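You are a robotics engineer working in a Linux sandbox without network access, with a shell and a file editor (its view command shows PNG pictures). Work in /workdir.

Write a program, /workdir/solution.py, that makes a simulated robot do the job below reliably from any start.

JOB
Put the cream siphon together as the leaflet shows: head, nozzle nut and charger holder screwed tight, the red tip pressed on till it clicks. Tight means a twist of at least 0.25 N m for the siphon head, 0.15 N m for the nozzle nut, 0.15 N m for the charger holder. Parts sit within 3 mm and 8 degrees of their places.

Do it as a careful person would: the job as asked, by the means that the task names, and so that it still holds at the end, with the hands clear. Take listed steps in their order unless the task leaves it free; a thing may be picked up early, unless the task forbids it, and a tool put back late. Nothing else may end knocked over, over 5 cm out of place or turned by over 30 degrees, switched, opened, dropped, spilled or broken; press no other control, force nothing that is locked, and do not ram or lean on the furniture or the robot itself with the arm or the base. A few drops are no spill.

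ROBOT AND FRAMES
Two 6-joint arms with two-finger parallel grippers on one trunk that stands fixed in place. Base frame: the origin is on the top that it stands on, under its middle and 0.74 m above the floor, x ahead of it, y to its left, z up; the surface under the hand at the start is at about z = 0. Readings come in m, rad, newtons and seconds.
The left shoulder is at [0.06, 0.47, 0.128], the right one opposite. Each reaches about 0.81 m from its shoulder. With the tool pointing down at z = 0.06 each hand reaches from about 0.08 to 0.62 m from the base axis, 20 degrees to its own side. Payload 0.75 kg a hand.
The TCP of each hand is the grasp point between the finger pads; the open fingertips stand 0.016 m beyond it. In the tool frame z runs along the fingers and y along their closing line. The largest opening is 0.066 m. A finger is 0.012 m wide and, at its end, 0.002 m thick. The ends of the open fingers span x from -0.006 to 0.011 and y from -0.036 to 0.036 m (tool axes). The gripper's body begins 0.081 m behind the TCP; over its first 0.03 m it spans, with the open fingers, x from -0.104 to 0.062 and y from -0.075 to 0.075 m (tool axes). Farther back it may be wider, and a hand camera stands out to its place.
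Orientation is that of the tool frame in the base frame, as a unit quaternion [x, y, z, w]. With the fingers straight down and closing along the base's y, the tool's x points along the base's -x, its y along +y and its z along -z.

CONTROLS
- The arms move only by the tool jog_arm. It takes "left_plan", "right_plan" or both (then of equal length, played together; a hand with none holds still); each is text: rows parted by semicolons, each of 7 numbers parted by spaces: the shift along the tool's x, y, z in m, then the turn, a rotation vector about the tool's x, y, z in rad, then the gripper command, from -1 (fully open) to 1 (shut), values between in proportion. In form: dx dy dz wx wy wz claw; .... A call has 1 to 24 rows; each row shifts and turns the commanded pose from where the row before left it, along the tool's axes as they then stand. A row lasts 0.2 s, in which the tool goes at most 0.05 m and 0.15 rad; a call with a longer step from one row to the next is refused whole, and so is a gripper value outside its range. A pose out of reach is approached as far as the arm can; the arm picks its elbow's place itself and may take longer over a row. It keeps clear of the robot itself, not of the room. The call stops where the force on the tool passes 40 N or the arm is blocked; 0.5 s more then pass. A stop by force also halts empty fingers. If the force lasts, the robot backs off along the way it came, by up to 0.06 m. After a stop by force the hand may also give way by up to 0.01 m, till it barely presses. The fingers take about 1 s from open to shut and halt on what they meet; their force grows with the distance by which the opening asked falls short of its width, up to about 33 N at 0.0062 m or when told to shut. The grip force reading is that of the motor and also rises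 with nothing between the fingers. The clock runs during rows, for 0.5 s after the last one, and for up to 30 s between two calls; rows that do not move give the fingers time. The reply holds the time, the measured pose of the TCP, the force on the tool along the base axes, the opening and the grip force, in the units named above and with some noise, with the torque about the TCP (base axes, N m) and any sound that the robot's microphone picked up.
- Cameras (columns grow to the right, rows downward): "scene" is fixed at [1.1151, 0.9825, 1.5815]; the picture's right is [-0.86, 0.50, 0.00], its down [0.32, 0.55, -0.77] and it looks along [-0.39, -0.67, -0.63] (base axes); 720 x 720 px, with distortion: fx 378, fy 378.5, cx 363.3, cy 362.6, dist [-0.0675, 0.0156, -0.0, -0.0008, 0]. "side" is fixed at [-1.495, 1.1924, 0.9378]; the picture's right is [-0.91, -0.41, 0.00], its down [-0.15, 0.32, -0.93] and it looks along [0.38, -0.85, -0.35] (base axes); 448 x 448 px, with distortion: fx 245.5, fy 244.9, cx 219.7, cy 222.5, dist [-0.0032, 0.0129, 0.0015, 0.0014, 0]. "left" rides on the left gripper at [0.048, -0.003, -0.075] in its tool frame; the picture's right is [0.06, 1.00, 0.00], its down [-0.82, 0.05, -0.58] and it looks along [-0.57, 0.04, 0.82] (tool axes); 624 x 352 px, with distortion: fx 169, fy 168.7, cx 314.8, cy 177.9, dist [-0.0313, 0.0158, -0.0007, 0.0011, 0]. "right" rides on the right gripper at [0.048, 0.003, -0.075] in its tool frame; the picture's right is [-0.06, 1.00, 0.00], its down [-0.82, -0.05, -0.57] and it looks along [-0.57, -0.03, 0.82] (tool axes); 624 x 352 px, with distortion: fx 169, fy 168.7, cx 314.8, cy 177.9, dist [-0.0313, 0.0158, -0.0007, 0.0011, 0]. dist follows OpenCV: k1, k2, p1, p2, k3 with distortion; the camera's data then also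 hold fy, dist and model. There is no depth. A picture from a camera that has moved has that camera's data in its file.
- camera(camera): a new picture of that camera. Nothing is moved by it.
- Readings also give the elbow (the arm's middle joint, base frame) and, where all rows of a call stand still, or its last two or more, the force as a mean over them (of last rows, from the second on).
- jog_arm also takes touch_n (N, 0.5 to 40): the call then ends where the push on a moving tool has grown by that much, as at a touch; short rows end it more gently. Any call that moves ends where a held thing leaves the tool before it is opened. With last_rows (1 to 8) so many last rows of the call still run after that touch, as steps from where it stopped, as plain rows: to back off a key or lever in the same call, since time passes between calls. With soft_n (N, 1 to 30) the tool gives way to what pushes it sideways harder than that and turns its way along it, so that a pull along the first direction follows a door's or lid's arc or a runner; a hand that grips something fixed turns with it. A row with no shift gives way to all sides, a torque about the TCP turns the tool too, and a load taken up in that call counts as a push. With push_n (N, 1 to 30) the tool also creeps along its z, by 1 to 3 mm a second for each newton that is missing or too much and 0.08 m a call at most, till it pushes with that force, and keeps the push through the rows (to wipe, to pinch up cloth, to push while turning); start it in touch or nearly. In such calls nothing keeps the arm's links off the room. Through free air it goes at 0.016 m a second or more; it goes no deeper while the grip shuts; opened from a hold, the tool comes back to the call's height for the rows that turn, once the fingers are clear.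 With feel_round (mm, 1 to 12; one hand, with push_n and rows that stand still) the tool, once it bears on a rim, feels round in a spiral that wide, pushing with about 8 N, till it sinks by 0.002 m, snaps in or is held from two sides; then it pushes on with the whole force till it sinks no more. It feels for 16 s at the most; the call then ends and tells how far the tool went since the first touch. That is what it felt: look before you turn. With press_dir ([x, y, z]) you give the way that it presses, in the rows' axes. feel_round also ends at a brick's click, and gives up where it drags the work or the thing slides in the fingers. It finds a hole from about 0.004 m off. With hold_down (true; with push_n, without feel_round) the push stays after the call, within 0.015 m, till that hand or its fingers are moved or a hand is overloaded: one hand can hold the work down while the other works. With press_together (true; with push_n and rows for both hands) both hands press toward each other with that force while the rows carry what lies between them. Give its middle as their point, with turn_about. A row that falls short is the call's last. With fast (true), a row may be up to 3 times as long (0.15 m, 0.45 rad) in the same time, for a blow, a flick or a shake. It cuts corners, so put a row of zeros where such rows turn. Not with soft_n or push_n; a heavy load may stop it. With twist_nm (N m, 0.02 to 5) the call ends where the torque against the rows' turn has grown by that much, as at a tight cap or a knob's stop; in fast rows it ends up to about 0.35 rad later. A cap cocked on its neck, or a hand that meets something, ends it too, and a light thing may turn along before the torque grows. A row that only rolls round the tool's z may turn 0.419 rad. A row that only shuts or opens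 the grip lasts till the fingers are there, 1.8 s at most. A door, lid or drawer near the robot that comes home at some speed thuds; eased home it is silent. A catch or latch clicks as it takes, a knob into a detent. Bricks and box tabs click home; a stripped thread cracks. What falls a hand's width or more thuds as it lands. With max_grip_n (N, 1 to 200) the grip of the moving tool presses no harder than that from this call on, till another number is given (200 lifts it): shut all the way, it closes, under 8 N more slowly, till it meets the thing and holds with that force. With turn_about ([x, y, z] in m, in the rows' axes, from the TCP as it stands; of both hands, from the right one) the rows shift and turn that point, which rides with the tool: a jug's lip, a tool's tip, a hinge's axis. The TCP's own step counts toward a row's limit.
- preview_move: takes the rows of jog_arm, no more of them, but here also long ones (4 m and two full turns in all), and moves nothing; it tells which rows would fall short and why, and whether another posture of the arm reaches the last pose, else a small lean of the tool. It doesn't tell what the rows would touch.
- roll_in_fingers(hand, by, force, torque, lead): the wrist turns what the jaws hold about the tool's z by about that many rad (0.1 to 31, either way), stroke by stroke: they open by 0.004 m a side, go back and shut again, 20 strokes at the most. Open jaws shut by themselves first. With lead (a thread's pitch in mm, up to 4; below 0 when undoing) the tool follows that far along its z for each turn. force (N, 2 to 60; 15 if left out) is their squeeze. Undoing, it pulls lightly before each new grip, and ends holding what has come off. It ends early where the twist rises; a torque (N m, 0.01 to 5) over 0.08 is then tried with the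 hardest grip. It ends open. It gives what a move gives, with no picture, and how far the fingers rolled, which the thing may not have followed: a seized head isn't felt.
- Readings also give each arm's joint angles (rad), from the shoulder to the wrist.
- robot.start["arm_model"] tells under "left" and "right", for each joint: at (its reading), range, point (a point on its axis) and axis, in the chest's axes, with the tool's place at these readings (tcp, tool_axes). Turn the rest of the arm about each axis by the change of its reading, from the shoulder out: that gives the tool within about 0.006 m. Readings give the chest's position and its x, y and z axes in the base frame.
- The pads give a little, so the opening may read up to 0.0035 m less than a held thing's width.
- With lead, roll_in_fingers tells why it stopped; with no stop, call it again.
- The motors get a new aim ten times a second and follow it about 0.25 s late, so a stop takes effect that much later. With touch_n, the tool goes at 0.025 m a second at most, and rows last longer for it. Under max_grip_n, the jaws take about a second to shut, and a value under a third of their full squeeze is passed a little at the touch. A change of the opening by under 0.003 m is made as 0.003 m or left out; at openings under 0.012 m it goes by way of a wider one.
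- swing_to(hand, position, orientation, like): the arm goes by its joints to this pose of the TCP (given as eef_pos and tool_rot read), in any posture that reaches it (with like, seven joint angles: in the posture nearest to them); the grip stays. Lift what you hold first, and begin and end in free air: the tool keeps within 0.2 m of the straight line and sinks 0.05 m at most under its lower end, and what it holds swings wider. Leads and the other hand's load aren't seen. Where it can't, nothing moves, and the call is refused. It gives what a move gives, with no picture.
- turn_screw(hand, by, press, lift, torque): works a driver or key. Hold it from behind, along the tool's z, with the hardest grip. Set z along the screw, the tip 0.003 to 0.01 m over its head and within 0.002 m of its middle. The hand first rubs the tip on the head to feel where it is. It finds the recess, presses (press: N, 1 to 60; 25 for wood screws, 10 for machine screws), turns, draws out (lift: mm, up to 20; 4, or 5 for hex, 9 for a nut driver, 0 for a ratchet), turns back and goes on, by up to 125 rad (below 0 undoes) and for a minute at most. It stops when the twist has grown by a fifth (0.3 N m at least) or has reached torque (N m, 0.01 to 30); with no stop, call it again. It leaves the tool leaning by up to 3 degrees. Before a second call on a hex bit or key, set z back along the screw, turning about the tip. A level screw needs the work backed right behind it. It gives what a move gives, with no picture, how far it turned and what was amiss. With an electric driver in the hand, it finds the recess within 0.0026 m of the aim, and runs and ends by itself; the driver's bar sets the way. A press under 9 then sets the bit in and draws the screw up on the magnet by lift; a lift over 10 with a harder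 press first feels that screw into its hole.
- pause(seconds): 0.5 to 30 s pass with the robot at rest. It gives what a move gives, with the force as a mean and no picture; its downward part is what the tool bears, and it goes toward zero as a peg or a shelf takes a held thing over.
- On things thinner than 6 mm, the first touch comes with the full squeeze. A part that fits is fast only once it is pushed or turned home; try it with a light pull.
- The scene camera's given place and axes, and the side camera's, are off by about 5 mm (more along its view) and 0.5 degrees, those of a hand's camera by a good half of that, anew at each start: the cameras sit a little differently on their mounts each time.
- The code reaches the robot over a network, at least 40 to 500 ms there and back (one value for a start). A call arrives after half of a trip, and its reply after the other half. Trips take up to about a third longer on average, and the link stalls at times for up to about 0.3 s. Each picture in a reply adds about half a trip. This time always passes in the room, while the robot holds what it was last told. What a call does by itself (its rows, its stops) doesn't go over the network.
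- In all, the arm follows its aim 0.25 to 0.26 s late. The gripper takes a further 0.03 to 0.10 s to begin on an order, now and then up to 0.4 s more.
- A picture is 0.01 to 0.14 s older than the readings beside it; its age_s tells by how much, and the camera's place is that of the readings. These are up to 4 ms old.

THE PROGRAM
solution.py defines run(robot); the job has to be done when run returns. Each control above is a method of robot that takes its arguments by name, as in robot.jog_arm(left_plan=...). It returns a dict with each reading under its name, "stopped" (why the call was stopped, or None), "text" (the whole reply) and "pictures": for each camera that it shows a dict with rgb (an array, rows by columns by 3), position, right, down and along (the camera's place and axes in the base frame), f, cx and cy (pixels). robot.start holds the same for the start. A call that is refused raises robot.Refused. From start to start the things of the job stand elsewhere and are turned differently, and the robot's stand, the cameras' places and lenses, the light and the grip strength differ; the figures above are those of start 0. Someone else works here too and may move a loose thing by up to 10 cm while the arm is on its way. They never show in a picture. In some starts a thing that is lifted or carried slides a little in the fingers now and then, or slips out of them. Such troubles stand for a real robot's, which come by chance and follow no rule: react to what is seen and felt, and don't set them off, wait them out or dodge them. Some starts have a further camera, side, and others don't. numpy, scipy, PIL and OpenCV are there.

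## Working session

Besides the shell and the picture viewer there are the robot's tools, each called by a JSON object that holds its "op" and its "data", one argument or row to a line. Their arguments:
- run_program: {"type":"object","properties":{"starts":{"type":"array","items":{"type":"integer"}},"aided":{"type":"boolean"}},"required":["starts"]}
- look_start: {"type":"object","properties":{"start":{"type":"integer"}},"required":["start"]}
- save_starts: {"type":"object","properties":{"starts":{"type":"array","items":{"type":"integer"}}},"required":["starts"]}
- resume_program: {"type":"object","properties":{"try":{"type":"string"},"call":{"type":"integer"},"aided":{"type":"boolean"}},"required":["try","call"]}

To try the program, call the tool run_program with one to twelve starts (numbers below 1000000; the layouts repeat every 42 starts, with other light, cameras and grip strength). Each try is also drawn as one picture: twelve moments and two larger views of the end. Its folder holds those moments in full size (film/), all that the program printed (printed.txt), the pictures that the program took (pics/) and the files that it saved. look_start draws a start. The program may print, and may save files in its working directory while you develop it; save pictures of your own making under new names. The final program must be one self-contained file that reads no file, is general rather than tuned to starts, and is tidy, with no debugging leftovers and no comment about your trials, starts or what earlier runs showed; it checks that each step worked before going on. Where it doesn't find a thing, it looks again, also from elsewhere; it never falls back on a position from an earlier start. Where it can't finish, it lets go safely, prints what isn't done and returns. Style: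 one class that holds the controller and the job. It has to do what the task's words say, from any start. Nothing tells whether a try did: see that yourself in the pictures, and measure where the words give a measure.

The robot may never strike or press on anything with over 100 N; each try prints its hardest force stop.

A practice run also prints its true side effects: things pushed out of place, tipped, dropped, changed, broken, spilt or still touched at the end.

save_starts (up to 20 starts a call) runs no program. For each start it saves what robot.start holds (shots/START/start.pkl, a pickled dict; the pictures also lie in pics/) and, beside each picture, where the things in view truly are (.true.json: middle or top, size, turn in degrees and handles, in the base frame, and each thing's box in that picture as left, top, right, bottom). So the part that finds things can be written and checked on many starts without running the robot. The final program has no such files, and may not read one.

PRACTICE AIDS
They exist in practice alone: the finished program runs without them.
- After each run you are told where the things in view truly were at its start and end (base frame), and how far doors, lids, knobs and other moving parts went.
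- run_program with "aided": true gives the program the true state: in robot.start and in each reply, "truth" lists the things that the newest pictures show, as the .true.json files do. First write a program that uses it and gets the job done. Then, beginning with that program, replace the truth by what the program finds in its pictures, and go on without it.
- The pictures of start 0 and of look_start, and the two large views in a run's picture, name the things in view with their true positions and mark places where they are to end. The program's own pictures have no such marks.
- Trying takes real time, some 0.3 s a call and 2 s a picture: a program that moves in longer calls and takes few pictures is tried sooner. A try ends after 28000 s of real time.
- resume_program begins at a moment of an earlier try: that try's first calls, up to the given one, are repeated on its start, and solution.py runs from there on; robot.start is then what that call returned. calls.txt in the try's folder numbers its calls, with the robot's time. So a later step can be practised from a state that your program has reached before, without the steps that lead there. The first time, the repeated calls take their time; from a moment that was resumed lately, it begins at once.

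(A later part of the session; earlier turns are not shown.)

{"op": "run_program", "data": {
  "starts": [7,9,11,14],
  "aided": true
}}

```text
start 7: the program ran to its end; ended at 282 s after 189 calls; force stops 0; side effects: none; picture: runs/025_start7/film.png
truly, at the start (base frame, m): siphon bottle middle [0.325, -0.011, 0.08], turned 134.0 degrees; head gasket middle [0.159, 0.133, 0.016], turned 60.0 degrees; valve piston middle [0.196, 0.258, 0.013], turned 55.0 degrees; gas charger middle [0.297, -0.122, 0.042], turned 64.0 degrees; siphon head middle [0.323, 0.18, 0.033], turned 44.0 degrees; nozzle nut middle [0.196, -0.081, 0.022], turned -99.0 degrees; charger holder middle [0.425, -0.23, 0.024], turned 52.0 degrees; tulip tip middle [0.214, 0.02, 0.019], turned 70.0 degrees; siphon parts board middle [0.299, -0.019, 0.014], turned -87.0 degrees; siphon leaflet middle [0.558, 0.012, 0.133], turned -87.0 degrees; green staff t-shirt middle [0.324, 0.453, 0.04], its own corners (two of the hem, then the upper outer ends) [[0.394, 0.349, 0.002], [0.204, 0.462, 0.002], [0.21, 0.446, 0.019], [0.376, 0.458, 0.001]], the middle of its top edge [0.248, 0.505, 0.011], 14% lying open
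truly, at the end (base frame, m): siphon bottle middle [0.325, -0.011, 0.08], turned 134.0 degrees; head gasket middle [0.159, 0.133, 0.016], turned 60.0 degrees; valve piston middle [0.196, 0.258, 0.013], turned 55.0 degrees; gas charger middle [0.297, -0.122, 0.042], turned 64.0 degrees; siphon head middle [0.323, 0.18, 0.033], turned 44.0 degrees; nozzle nut middle [0.196, -0.081, 0.022], turned -99.0 degrees; charger holder middle [0.425, -0.23, 0.024], turned 52.0 degrees; tulip tip middle [0.214, 0.02, 0.019], turned 70.0 degrees; siphon parts board middle [0.299, -0.019, 0.014], turned -87.0 degrees; green staff t-shirt middle [0.324, 0.453, 0.04], its own corners (two of the hem, then the upper outer ends) [[0.394, 0.349, 0.002], [0.204, 0.462, 0.002], [0.21, 0.446, 0.019], [0.376, 0.458, 0.001]], the middle of its top edge [0.248, 0.505, 0.011], 14% lying open; siphon leaflet middle [0.558, 0.012, 0.133], turned -87.0 degrees

start 9: the program ran to its end; ended at 244 s after 188 calls; force stops 0; side effects: none; picture: runs/025_start9/film.png
truly, at the start (base frame, m): siphon bottle middle [0.308, 0.035, 0.08], turned -103.0 degrees; head gasket middle [0.16, 0.297, 0.011], turned -54.0 degrees; valve piston middle [0.282, 0.153, 0.023], turned 138.0 degrees; gas charger middle [0.33, -0.042, 0.042], turned 90.0 degrees; siphon head middle [0.396, 0.17, 0.033], turned 19.0 degrees; nozzle nut middle [0.238, -0.257, 0.011], turned 101.0 degrees; charger holder middle [0.372, -0.234, 0.013], turned -76.0 degrees; tulip tip middle [0.224, -0.052, 0.019], turned -39.0 degrees; siphon parts board middle [0.308, 0.038, 0.014], turned -88.0 degrees; siphon leaflet middle [0.571, 0.152, 0.133], turned -85.0 degrees; green staff t-shirt middle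 [0.353, 0.493, 0.04], its own corners (two of the hem, then the upper outer ends) [[0.421, 0.388, 0.002], [0.233, 0.505, 0.002], [0.239, 0.488, 0.019], [0.406, 0.497, 0.001]], the middle of its top edge [0.278, 0.546, 0.011], 14% lying open
truly, at the end (base frame, m): siphon bottle middle [0.308, 0.035, 0.08], turned -103.0 degrees; head gasket middle [0.16, 0.297, 0.011], turned -54.0 degrees; valve piston middle [0.282, 0.153, 0.023], turned 138.0 degrees; siphon head middle [0.396, 0.17, 0.033], turned 19.0 degrees; nozzle nut middle [0.238, -0.257, 0.011], turned 101.0 degrees; charger holder middle [0.372, -0.234, 0.013], turned -76.0 degrees; tulip tip middle [0.224, -0.052, 0.019], turned -39.0 degrees; siphon parts board middle [0.308, 0.038, 0.014], turned -88.0 degrees; green staff t-shirt middle [0.353, 0.493, 0.04], its own corners (two of the hem, then the upper outer ends) [[0.421, 0.388, 0.002], [0.233, 0.505, 0.002], [0.239, 0.488, 0.019], [0.406, 0.497, 0.001]], the middle of its top edge [0.278, 0.546, 0.011], 14% lying open; siphon leaflet middle [0.571, 0.152, 0.133], turned -85.0 degrees

start 11: the program ran to its end; ended at 297 s after 186 calls; force stops 0; side effects: none; picture: runs/025_start11/film.png
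truly, at the start (base frame, m): siphon bottle middle [0.327, -0.126, 0.08], turned 72.0 degrees; head gasket middle [0.177, 0.212, 0.016], turned 10.0 degrees; valve piston middle [0.309, 0.118, 0.023], turned 176.0 degrees; gas charger middle [0.269, -0.208, 0.042], turned 19.0 degrees; siphon head middle [0.306, 0.178, 0.033], turned 170.0 degrees; nozzle nut middle [0.132, 0.136, 0.022], turned 29.0 degrees; charger holder middle [0.33, 0.016, 0.024], turned 118.0 degrees; tulip tip middle [0.205, 0.104, 0.019], turned -19.0 degrees; siphon leaflet middle [0.494, -0.034, 0.133], turned -101.0 degrees; siphon parts board middle [0.242, 0.015, 0.014], turned -101.0 degrees; green staff t-shirt middle [0.371, 0.451, 0.04], its own corners (two of the hem, then the upper outer ends) [[0.415, 0.333, 0.002], [0.256, 0.488, 0.002], [0.259, 0.47, 0.019], [0.423, 0.443, 0.001]], the middle of its top edge [0.309, 0.518, 0.011], 14% lying open; coffee filter bag middle [0.716, 0.007, 0.168], turned 91.0 degrees
truly, at the end (base frame, m): siphon bottle middle [0.327, -0.126, 0.08], turned 72.0 degrees; head gasket middle [0.177, 0.212, 0.016], turned 10.0 degrees; valve piston middle [0.309, 0.118, 0.023], turned 176.0 degrees; gas charger middle [0.269, -0.208, 0.042], turned 19.0 degrees; siphon head middle [0.306, 0.178, 0.033], turned 170.0 degrees; nozzle nut middle [0.132, 0.136, 0.022], turned 29.0 degrees; charger holder middle [0.33, 0.016, 0.024], turned 118.0 degrees; tulip tip middle [0.205, 0.104, 0.019], turned -19.0 degrees; siphon parts board middle [0.242, 0.015, 0.014], turned -101.0 degrees; green staff t-shirt middle [0.371, 0.451, 0.04], its own corners (two of the hem, then the upper outer ends) [[0.415, 0.333, 0.002], [0.256, 0.488, 0.002], [0.259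, 0.47, 0.019], [0.423, 0.443, 0.001]], the middle of its top edge [0.309, 0.518, 0.011], 14% lying open; siphon leaflet middle [0.494, -0.034, 0.133], turned -101.0 degrees

start 14: the program ran to its end; ended at 296 s after 187 calls; force stops 0; side effects: none; picture: runs/025_start14/film.png
truly, at the start (base frame, m): siphon bottle middle [0.323, -0.229, 0.07], turned 2.0 degrees; head gasket middle [0.174, 0.279, 0.016], turned 105.0 degrees; valve piston middle [0.246, 0.039, 0.023], turned -102.0 degrees; gas charger middle [0.406, 0.006, 0.042], turned 34.0 degrees; siphon head middle [0.291, 0.259, 0.033], turned -22.0 degrees; nozzle nut middle [0.201, 0.099, 0.021], turned 83.0 degrees; charger holder middle [0.452, -0.071, 0.023], turned 162.0 degrees; tulip tip middle [0.158, 0.102, 0.013], turned 152.0 degrees; siphon parts board middle [0.311, 0.052, 0.014], turned -88.0 degrees; siphon leaflet middle [0.586, 0.171, 0.133], turned -88.0 degrees
truly, at the end (base frame, m): siphon bottle middle [0.323, -0.229, 0.07], turned 2.0 degrees; head gasket middle [0.174, 0.279, 0.016], turned 105.0 degrees; valve piston middle [0.246, 0.039, 0.023], turned -102.0 degrees; gas charger middle [0.406, 0.006, 0.042], turned 34.0 degrees; siphon head middle [0.291, 0.259, 0.033], turned -22.0 degrees; nozzle nut middle [0.201, 0.099, 0.021], turned 83.0 degrees; charger holder middle [0.452, -0.071, 0.023], turned 162.0 degrees; tulip tip middle [0.158, 0.102, 0.013], turned 152.0 degrees; siphon parts board middle [0.311, 0.052, 0.014], turned -88.0 degrees; green staff t-shirt middle [0.353, 0.536, 0.04], its own corners (two of the hem, then the upper outer ends) [[0.422, 0.431, 0.002], [0.233, 0.546, 0.002], [0.239, 0.529, 0.019], [0.405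, 0.54, 0.001]], the middle of its top edge [0.277, 0.588, 0.011], 14% lying open; siphon leaflet middle [0.586, 0.171, 0.133], turned -88.0 degrees
```

```bash
cd /workdir && for k in B Cdips C E Dset D; do echo "== $k"; grep -h "RES $k " runs/025_start*/log.txt | cut -d' ' -f6- | sed 's/left/L/; s/right/R/' | awk 'NR%2==0' | cut -c1-140; done; grep -h "END\|Error" runs/025_start*/log.txt
```

```text
== B
L 0.7 8 -0.4,-0.2,3.4 0.5,-0.4,3.6 0.6,-0.3,2.4 0.4,-0.2,-1.1 0.8,-0.9,-6.1
R 0 8 0.4,-0.0,3.6 0.4,0.0,3.1 0.6,0.0,2.8 0.5,0.0,2.8 0.5,0.0,2.7 0.7,0.7,-1.7 0.8,0.6,-4.4
R 1.3 11 -0.7,0.1,1.9 -0.5,0.4,-0.9 0.1,1.2,-5.7
L 0.7 12 -0.3,-0.7,5.3 -0.4,-0.5,3.9 0.3,-0.4,1.7 0.3,-0.7,-4.4
R 0 13 -0.4,0.0,4.3 0.8,0.0,2.4 0.3,-0.9,2.6 0.6,-0.3,2.7 0.6,-0.4,2.7 0.1,-0.6,1.5 0.5,-0.0,-1.5 1.0,1.2,-6.5
R 1.3 5 0.3,-0.3,3.6 -0.4,0.4,0.4 0.2,1.1,-5.1
L 0.7 8 -0.3,-0.1,4.1 -0.5,0.1,3.0 -0.9,0.6,2.4 -1.0,0.5,1.6 -0.7,0.2,-0.9 -0.1,-0.1,-3.6
R 0 8 0.1,0.0,5.3 -0.1,-0.7,3.9 0.9,-0.8,4.0 1.3,-0.7,2.6 1.4,-0.4,1.0 1.3,0.5,-3.2
R 1.3 6 0.3,0.1,4.6 0.4,0.2,4.6 0.5,0.5,0.6 1.0,1.0,-5.3
L 0.7 4 -0.3,-0.1,5.4 0.2,-0.3,1.1 0.6,-1.0,-4.2
R 0 12 -0.0,-0.3,4.9 -0.1,0.2,4.9 0.0,0.8,4.9 -0.9,1.5,4.5 -0.9,1.4,4.0 -0.7,2.0,-0.8 -0.8,2.2,-4.0
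R 1.3 10 -0.1,-0.2,4.7 0.4,0.0,4.5 0.9,-0.5,0.8 1.3,-0.3,-1.4
== Cdips
L 0.7 4 0.1,-0.6,7.2 1.2,1.3,2.7 -0.0,0.4,4.1 0.4,0.7,2.9
R 0 4 -0.9,-1.1,4.1 -1.4,0.9,7.4 0.3,0.0,3.5 -0.5,0.3,3.5
R 1.3 4 -2.2,-0.9,7.9 0.4,0.7,2.9 0.5,0.2,3.1 -0.7,0.2,1.7
L 0.7 4 0.2,0.5,7.1 1.6,0.3,2.6 -1.1,-0.8,3.0 0.3,-0.3,4.5
R 0 4 -1.0,-1.5,6.2 -2.4,0.4,5.5 -0.1,-0.2,1.5 0.9,-0.5,5.6
R 1.3 4 -1.3,0.0,9.0 0.1,-1.7,6.6 -0.3,0.5,9.9 -0.9,-0.5,5.1
L 0.7 4 -0.8,0.2,5.4 0.7,0.5,4.7 0.3,-0.2,4.9 0.0,-0.4,4.4
R 0 4 -1.5,-1.3,6.1 0.0,-0.4,5.7 0.4,0.1,5.4 -0.2,0.1,3.5
R 1.3 4 0.2,-0.2,7.0 -2.4,0.6,3.9 1.3,0.8,3.7 0.1,0.4,2.8
L 0.7 4 -1.1,-1.1,7.0 2.5,1.4,3.1 0.3,-0.3,4.8 0.1,-0.3,3.4
R 0 4 -0.1,-1.1,4.6 -1.1,0.1,6.9 0.4,-0.8,1.4 0.3,-0.2,7.8
R 1.3 4 0.5,-0.2,12.9 -3.2,0.2,6.8 -0.5,-0.3,5.4 0.2,-0.7,4.4
== C
L 0.7 3 0.4,0.7,2.9 -0.5,0.2,1.2 -0.6,0.4,-0.9 -0.6,-0.2,-2.1
R 0 3 -0.5,0.3,3.5 -0.3,0.1,-0.0 -0.3,0.1,-3.6 -0.5,0.1,-6.8
R 1.3 3 -0.7,0.2,1.7 -0.8,0.1,0.3 -1.4,-0.3,-2.2 -1.2,0.2,-3.8
L 0.7 3 0.3,-0.3,4.5 0.2,0.5,0.7 0.4,0.1,-1.0 0.4,-0.1,-3.6
R 0 3 0.9,-0.5,5.6 0.8,-0.6,0.9 0.4,-1.2,-2.0 1.2,-1.5,-5.1
R 1.3 3 -0.9,-0.5,5.1 -0.8,-1.1,3.4 -1.0,-1.5,0.6 -1.0,-1.3,-0.5
L 0.7 3 0.0,-0.4,4.4 -0.3,0.1,0.7 -0.3,-0.0,-1.3 -0.2,0.0,-4.7
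R 0 3 -0.2,0.1,3.5 -0.1,0.2,0.5 -0.0,0.2,-2.8 -0.1,0.0,-5.4
R 1.3 3 0.1,0.4,2.8 -0.1,0.5,2.1 -0.4,0.2,-1.7 -1.0,-0.2,-4.4
L 0.7 3 0.1,-0.3,3.4 -1.1,-0.5,0.9 -0.9,-0.9,-2.4 -0.8,-0.9,-5.1
R 0 3 0.3,-0.2,7.8 0.3,-0.1,3.5 0.3,0.1,-0.9 0.3,-0.4,-4.6
R 1.3 3 0.2,-0.7,4.4 0.2,-0.6,2.1 0.3,-0.5,-0.6 0.3,-0.3,-3.3
== E
L 0.7 1 0.4,0.7,2.9 -0.7,0.2,-0.6
R 0 1 -0.5,0.3,3.5 0.3,0.0,-2.8
R 1.3 1 -0.7,0.2,1.7 -1.1,0.4,-1.3
L 0.7 1 0.3,-0.3,4.5 -0.4,0.5,-4.3
R 0 1 0.9,-0.5,5.6 1.0,-0.6,0.7
R 1.3 1 -0.9,-0.5,5.1 -0.5,-1.4,2.1
L 0.7 1 0.0,-0.4,4.4 -0.3,0.7,-2.6
R 0 1 -0.2,0.1,3.5 -0.1,0.3,-2.6
R 1.3 1 0.1,0.4,2.8 0.3,-0.4,-3.9
L 0.7 1 0.1,-0.3,3.4 -0.8,0.1,-4.3
R 0 1 0.3,-0.2,7.8 -0.7,0.4,0.2
R 1.3 1 0.2,-0.7,4.4 0.8,0.1,-2.0
== Dset
L 0.7 7 -0.3,-0.5,15.5 -0.3,-0.4,15.5 0.4,-0.1,14.9 0.8,-0.1,15.0 0.4,-0.2,14.5 0.5,0.3,13.6
R 0 7 0.8,-0.6,8.2 0.9,-0.7,8.2 0.9,-0.7,8.2 -0.4,-0.2,8.3 -0.4,-0.2,8.3 -0.3,0.1,8.3
R 1.3 7 -0.6,-1.0,12.7 -0.6,-1.0,12.7 -0.6,-0.2,13.5 -0.6,-0.2,13.6 0.2,0.3,13.4 0.4,0.6,13.2
L 0.7 7 1.1,0.5,14.5 0.4,0.1,14.5 0.4,0.1,14.5 0.4,0.1,14.5 -0.8,-0.4,14.4 -0.8,-0.3,14.4
R 0 7 -2.0,0.6,8.0 -1.4,-0.7,8.3 -0.7,-0.6,10.8 0.6,0.2,10.6 0.6,0.2,10.6 0.6,0.2,10.6
R 1.3 7 0.9,-0.0,9.1 0.8,-0.0,9.0 0.4,-0.4,7.4 0.4,-0.4,7.4 -0.6,0.5,7.6 -0.7,0.3,7.3
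L 0.7 7 -0.6,0.7,13.7 0.1,0.9,13.6 0.2,0.9,13.5 0.2,0.9,13.5 0.9,-2.2,12.6 0.5,-0.3,13.1
R 0 7 -0.5,-2.4,10.7 -0.4,-1.6,10.4 0.0,-0.6,10.4 -0.0,-0.6,10.4 -0.4,0.9,10.6 0.1,0.9,10.5
R 1.3 7 0.3,-1.8,12.5 -0.3,-1.5,12.2 0.4,0.6,13.6 0.5,0.8,13.9 0.4,0.7,13.8 0.1,0.5,13.2
L 0.7 7 1.3,0.1,14.8 0.6,1.3,13.9 0.3,0.9,14.2 -0.5,0.4,14.1 -0.6,-0.2,14.4 -0.6,-0.2,14.4
R 0 7 -0.4,0.7,3.7 -0.3,0.8,3.3 0.4,-0.2,1.7 0.4,-0.2,1.7 0.4,-0.2,1.7 0.4,-0.2,1.7
R 1.3 5 -0.7,0.9,7.6 -1.0,0.2,7.3 -1.0,0.2,7.3 -0.1,0.0,6.5
== D
L 0.7 4 0.5,0.3,13.6 -0.2,1.2,12.4 -0.4,1.5,12.1 0.1,0.5,11.1 0.4,-0.1,6.0
R 0 5 -0.3,0.1,8.3 0.1,0.2,8.1 0.1,0.5,8.0 0.3,1.1,7.7 0.4,1.5,2.8 0.5,2.0,0.0
R 1.3 2 0.4,0.6,13.2 0.8,0.8,10.9 1.4,1.7,5.5
L 0.7 2 -0.8,-0.3,14.4 -0.6,-1.0,11.0 -0.3,-1.4,7.1
R 0 4 0.6,0.2,10.6 0.7,1.3,9.4 0.3,0.6,9.3 0.8,1.4,7.4 1.0,2.2,4.0
R 1.3 6 -0.7,0.3,7.3 -0.8,0.4,7.3 -0.8,0.4,7.4 -0.8,0.4,7.4 -0.9,0.7,6.5 -0.4,1.1,3.5 -0.3,1.7,-1.3
L 0.7 6 0.5,-0.3,13.1 0.5,0.1,13.2 0.3,-0.2,13.2 0.5,-0.1,13.1 0.6,-0.7,10.9 1.1,-1.0,8.0 1.4,-1.6,5.8
R 0 4 0.1,0.9,10.5 0.5,1.2,10.5 0.5,1.1,10.5 0.9,1.6,7.0 1.0,2.2,3.6
R 1.3 6 0.1,0.5,13.2 -0.5,0.2,13.1 -0.4,0.2,13.0 -0.5,0.0,12.7 -0.4,0.1,11.1 0.0,0.4,7.7 0.2,0.4,3.2
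L 0.7 7 -0.6,-0.2,14.4 -0.1,-1.6,15.1 -0.6,-1.4,14.5 -0.4,-1.3,14.5 -0.5,-1.4,14.5 -0.4,-2.1,11.8 0.2,-2.3,8.5 0.1,-2.8,5.4
R 0 2 0.4,-0.2,1.7 -0.6,0.1,-1.8 -0.3,0.9,-5.2
R 1.3 7 -0.1,0.0,6.5 -0.3,-0.3,6.5 -0.2,-0.1,6.9 -0.2,-0.1,7.0 -0.1,-0.1,6.9 0.0,0.1,5.5 0.2,0.6,2.3 0.8,1.1,-3.5
[186 297s cpu2] END wall 614
[187 295s cpu2] END wall 611.1
[189 282s cpu2] END wall 600.2
[188 244s cpu1] END wall 515.2
```

```bash
cd /workdir; ls; wc -l src/*; cat build.sh; cat dev_solution.py; cat harness.py
```

```text
__pycache__
ba.py
build.sh
cal
design.py
dev.py
dev_solution.py
ed.py
fake.py
fit.py
geo.py
harness.py
ov.py
pics
plot.py
poses0.pkl
runs
seg.sh
sfm.py
shots
show.py
siphon.py
solution.py
src
src_v1
src_v2
st.sh
start0
t1.py
t10.py
t11.py
t12.py
t13.py
t14.py
t15.py
t16.py
t17.py
t18.py
t19.py
t2.py
t20.py
t21.py
t22.py
t23.py
t24.py
t25.py
t26.py
t27.py
t28.py
t29.py
t3.py
t30.py
t31.py
t32.py
t4.py
t5.py
t6.py
t7.py
t8.py
t9.py
tools.py
v
   227 src/a_head.py
   329 src/b_parts.py
   148 src/c_fit.py
   120 src/c_seek.py
   370 src/d_motion.py
   273 src/e_see.py
   203 src/f_hands.py
   151 src/g_screw.py
   106 src/h_job.py
     6 src/z_end.py
  1933 total
#!/bin/bash
cd /workdir; cat src/[a-z]_*.py > siphon.py; python -c "import siphon"
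import sys; sys.path.insert(0,'/workdir')
from harness import *
def run(robot):
    j=Job(robot); j.tag='survey'; j.guarded(j.run)
"""development harness: logging, checkpoints, truth"""
import os; os.environ.setdefault('OMP_NUM_THREADS','1'); os.environ.setdefault('OPENBLAS_NUM_THREADS','1')
import pickle, time, traceback, copy
from siphon import *
import siphon
cv2.setNumThreads(1)
np.set_printoptions(precision=4,suppress=True,linewidth=200)
NAMES={'siphon bottle':'bottle','head gasket':'gasket','valve piston':'piston','gas charger':'charger','siphon head':'head','nozzle nut':'nut','charger holder':'holder','tulip tip':'tip'}
def fmt(w):
    if isinstance(w,(float,np.floating)): return '%.4g'%w
    return str(w)
def light(view):
    return Record(**{k:v for k,v in vars(view).items() if k not in ('smooth','tints','edges','maps')})
def load_view(path):
    v=pickle.load(open(path,'rb')); return revive(v)
def revive(v):
    if hasattr(siphon,'develop'): siphon.develop(v)
    else: v.smooth=cv2.GaussianBlur(255*(np.float32(v.rgb)/255)**0.75,(0,0),0.6)
    v.maps={}
    return v
def truth_place(t):
    """rough pose from the practice truth"""
    n=NAMES[t['name']]; c=np.array(t['centre']); tilt=np.radians(t['tilt']); yaw=np.radians(t['yaw'])
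    if t['tilt']<45:
        R=turn(2,yaw+np.pi)
        if n=='head': c=c-R[:,0]*0.010
    else: R=frame([np.cos(yaw),np.sin(yaw),0],UP)
    return pose(R,c-R[:,2]*HEIGHT[n]/2-[0.002,0,0])
class Dev(SiphonJob):
    def __init__(s,robot,resume=None):
        if resume:
            s.__dict__.update(pickle.load(open(resume,'rb'))); s.robot=robot
            for a in s.arms.values(): a.strained=True
        else:
            s.ncall=0; s.truth={t['name']:t for t in robot.start.get('truth',[])}; s.tag=''; s.now=0
            super().__init__(robot)
        s.out=open('log.txt','w'); s.calls=[]; s.t0=time.time(); os.makedirs('views',exist_ok=True)
    def note(s,*w):
        s.out.write('[%d %.0fs cpu%.0f] '%(s.ncall,s.now,time.process_time())+' '.join(fmt(x) for x in w)+'\n'); s.out.flush()
    def call(s,name,**k):
        aims={h:a.aim.copy() for h,a in s.arms.items()}
        s.ncall+=1
        r=super().call(name,**k)
        s.now=r.get('time',s.now); s.reply=r if name!='camera' else getattr(s,'reply',None)
        for t in r.get('truth',[]) or []: s.truth[t['name']]=t
        s.calls.append((s.ncall,name,k,{a:b for a,b in r.items() if a!='pictures'},aims,{h:(a.q.copy(),a.play.copy()) for h,a in s.arms.items()}))
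        if r.get('stopped'): s.note('STOPPED',name,r['stopped'][:250])
        for line in r.get('text','').split('\n'):
            if any(w in line.lower() for w in ('sound','click','heard','thud','crack')): s.note('SOUND',line)
        return r
    def look(s,hand):
        v=super().look(hand); v.n=s.ncall; v.tag=s.tag; v.truth=copy.deepcopy(s.truth); v.places=dict(s.places); v.held={a.load.name:s.tool(h)@a.load.place for h,a in s.arms.items() if a.load}
        if s.tag in NAMES.values() and getattr(s,'watch',0): s.note('   truth',tr(s,s.tag))
        pickle.dump(light(v),open('views/%04d.pkl'%s.ncall,'wb')); return v
    def checkpoint(s,name):
        d={k:v for k,v in s.__dict__.items() if k not in ('robot','out','calls','t0')}
        pickle.dump(d,open('cp_%s.pkl'%name,'wb')); s.note('CHECKPOINT',name,s.ncall); s.save()
    def save(s): pickle.dump(s.calls,open('calls.pkl','wb'))
    def guarded(s,f):
        try: f()
        except Exception: s.note(traceback.format_exc()); print(traceback.format_exc()[-600:])
        finally: s.save(); s.note('END wall',time.time()-s.t0)
def board_from_truth(j):
    t=j.truth['siphon parts board']; j.board=pose(turn(2,np.radians(t['yaw'])),[t['centre'][0]-0.002,t['centre'][1],0])
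def fit_from_truth(j,name,U):
    tn=[a for a,b in NAMES.items() if b==name][0]; t=U[-1].truth[tn]; P=truth_place(t); c=middle_of(name,P)
    if name=='head': P=shifted(P,[0,0,t['foot_top_z'][0]-P[2,3]])
    lying=abs(P[2,2])<0.5; best=None
    for a in (np.arange(16)*np.pi/8 if lying else [0]):
        if lying: R=frame([np.cos(a),np.sin(a),0],UP); P=pose(R,c-R[:,2]*HEIGHT[name]/2)
        P=shifted(P,search({name:P},U,{},0.014)[0])
        g,=fit([group({name:P},0.004,0.05,0.2 if lying or name=='head' else 0)],U,slack=0.0004)
        if best is None or g.score>best.score: best=g
    return best,c
def tr(j,name):
    t=j.truth.get([a for a,b in NAMES.items() if b==name][0]); return t and (name,t['centre'],t['yaw'],t['tilt'],t['foot_top_z'])
class Job(Dev):
    watch=0
    def achieve(s,name):
        s.tag=name; s.step=name; s.checkpoint('before_'+name); done=super().achieve(name)
        s.note('DONE' if done else 'FAILED',name,*( [tr(s,n) for n in {'bottle',name}] if s.truth else [])); return done
    def clear_hands(s):
        import sys
        if sys.exc_info()[0] is not None: return      # a slip in the code: stop here
        super().clear_hands()
    def inspect(s,name,views=None):
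        r=super().inspect(name,views)
        if s.truth: s.note('   truth',tr(s,name),tr(s,'bottle'))
        return r
    def hold_and_hover(s,name,roll):
        s.checkpoint('on_'+name); super().hold_and_hover(name,roll)
    def go_on(s):
        steps=['bottle',*SEATS]; steps=steps[steps.index(s.step):]
        while steps and s.achieve(steps[0]): steps.pop(0)
        print('left',steps)
```

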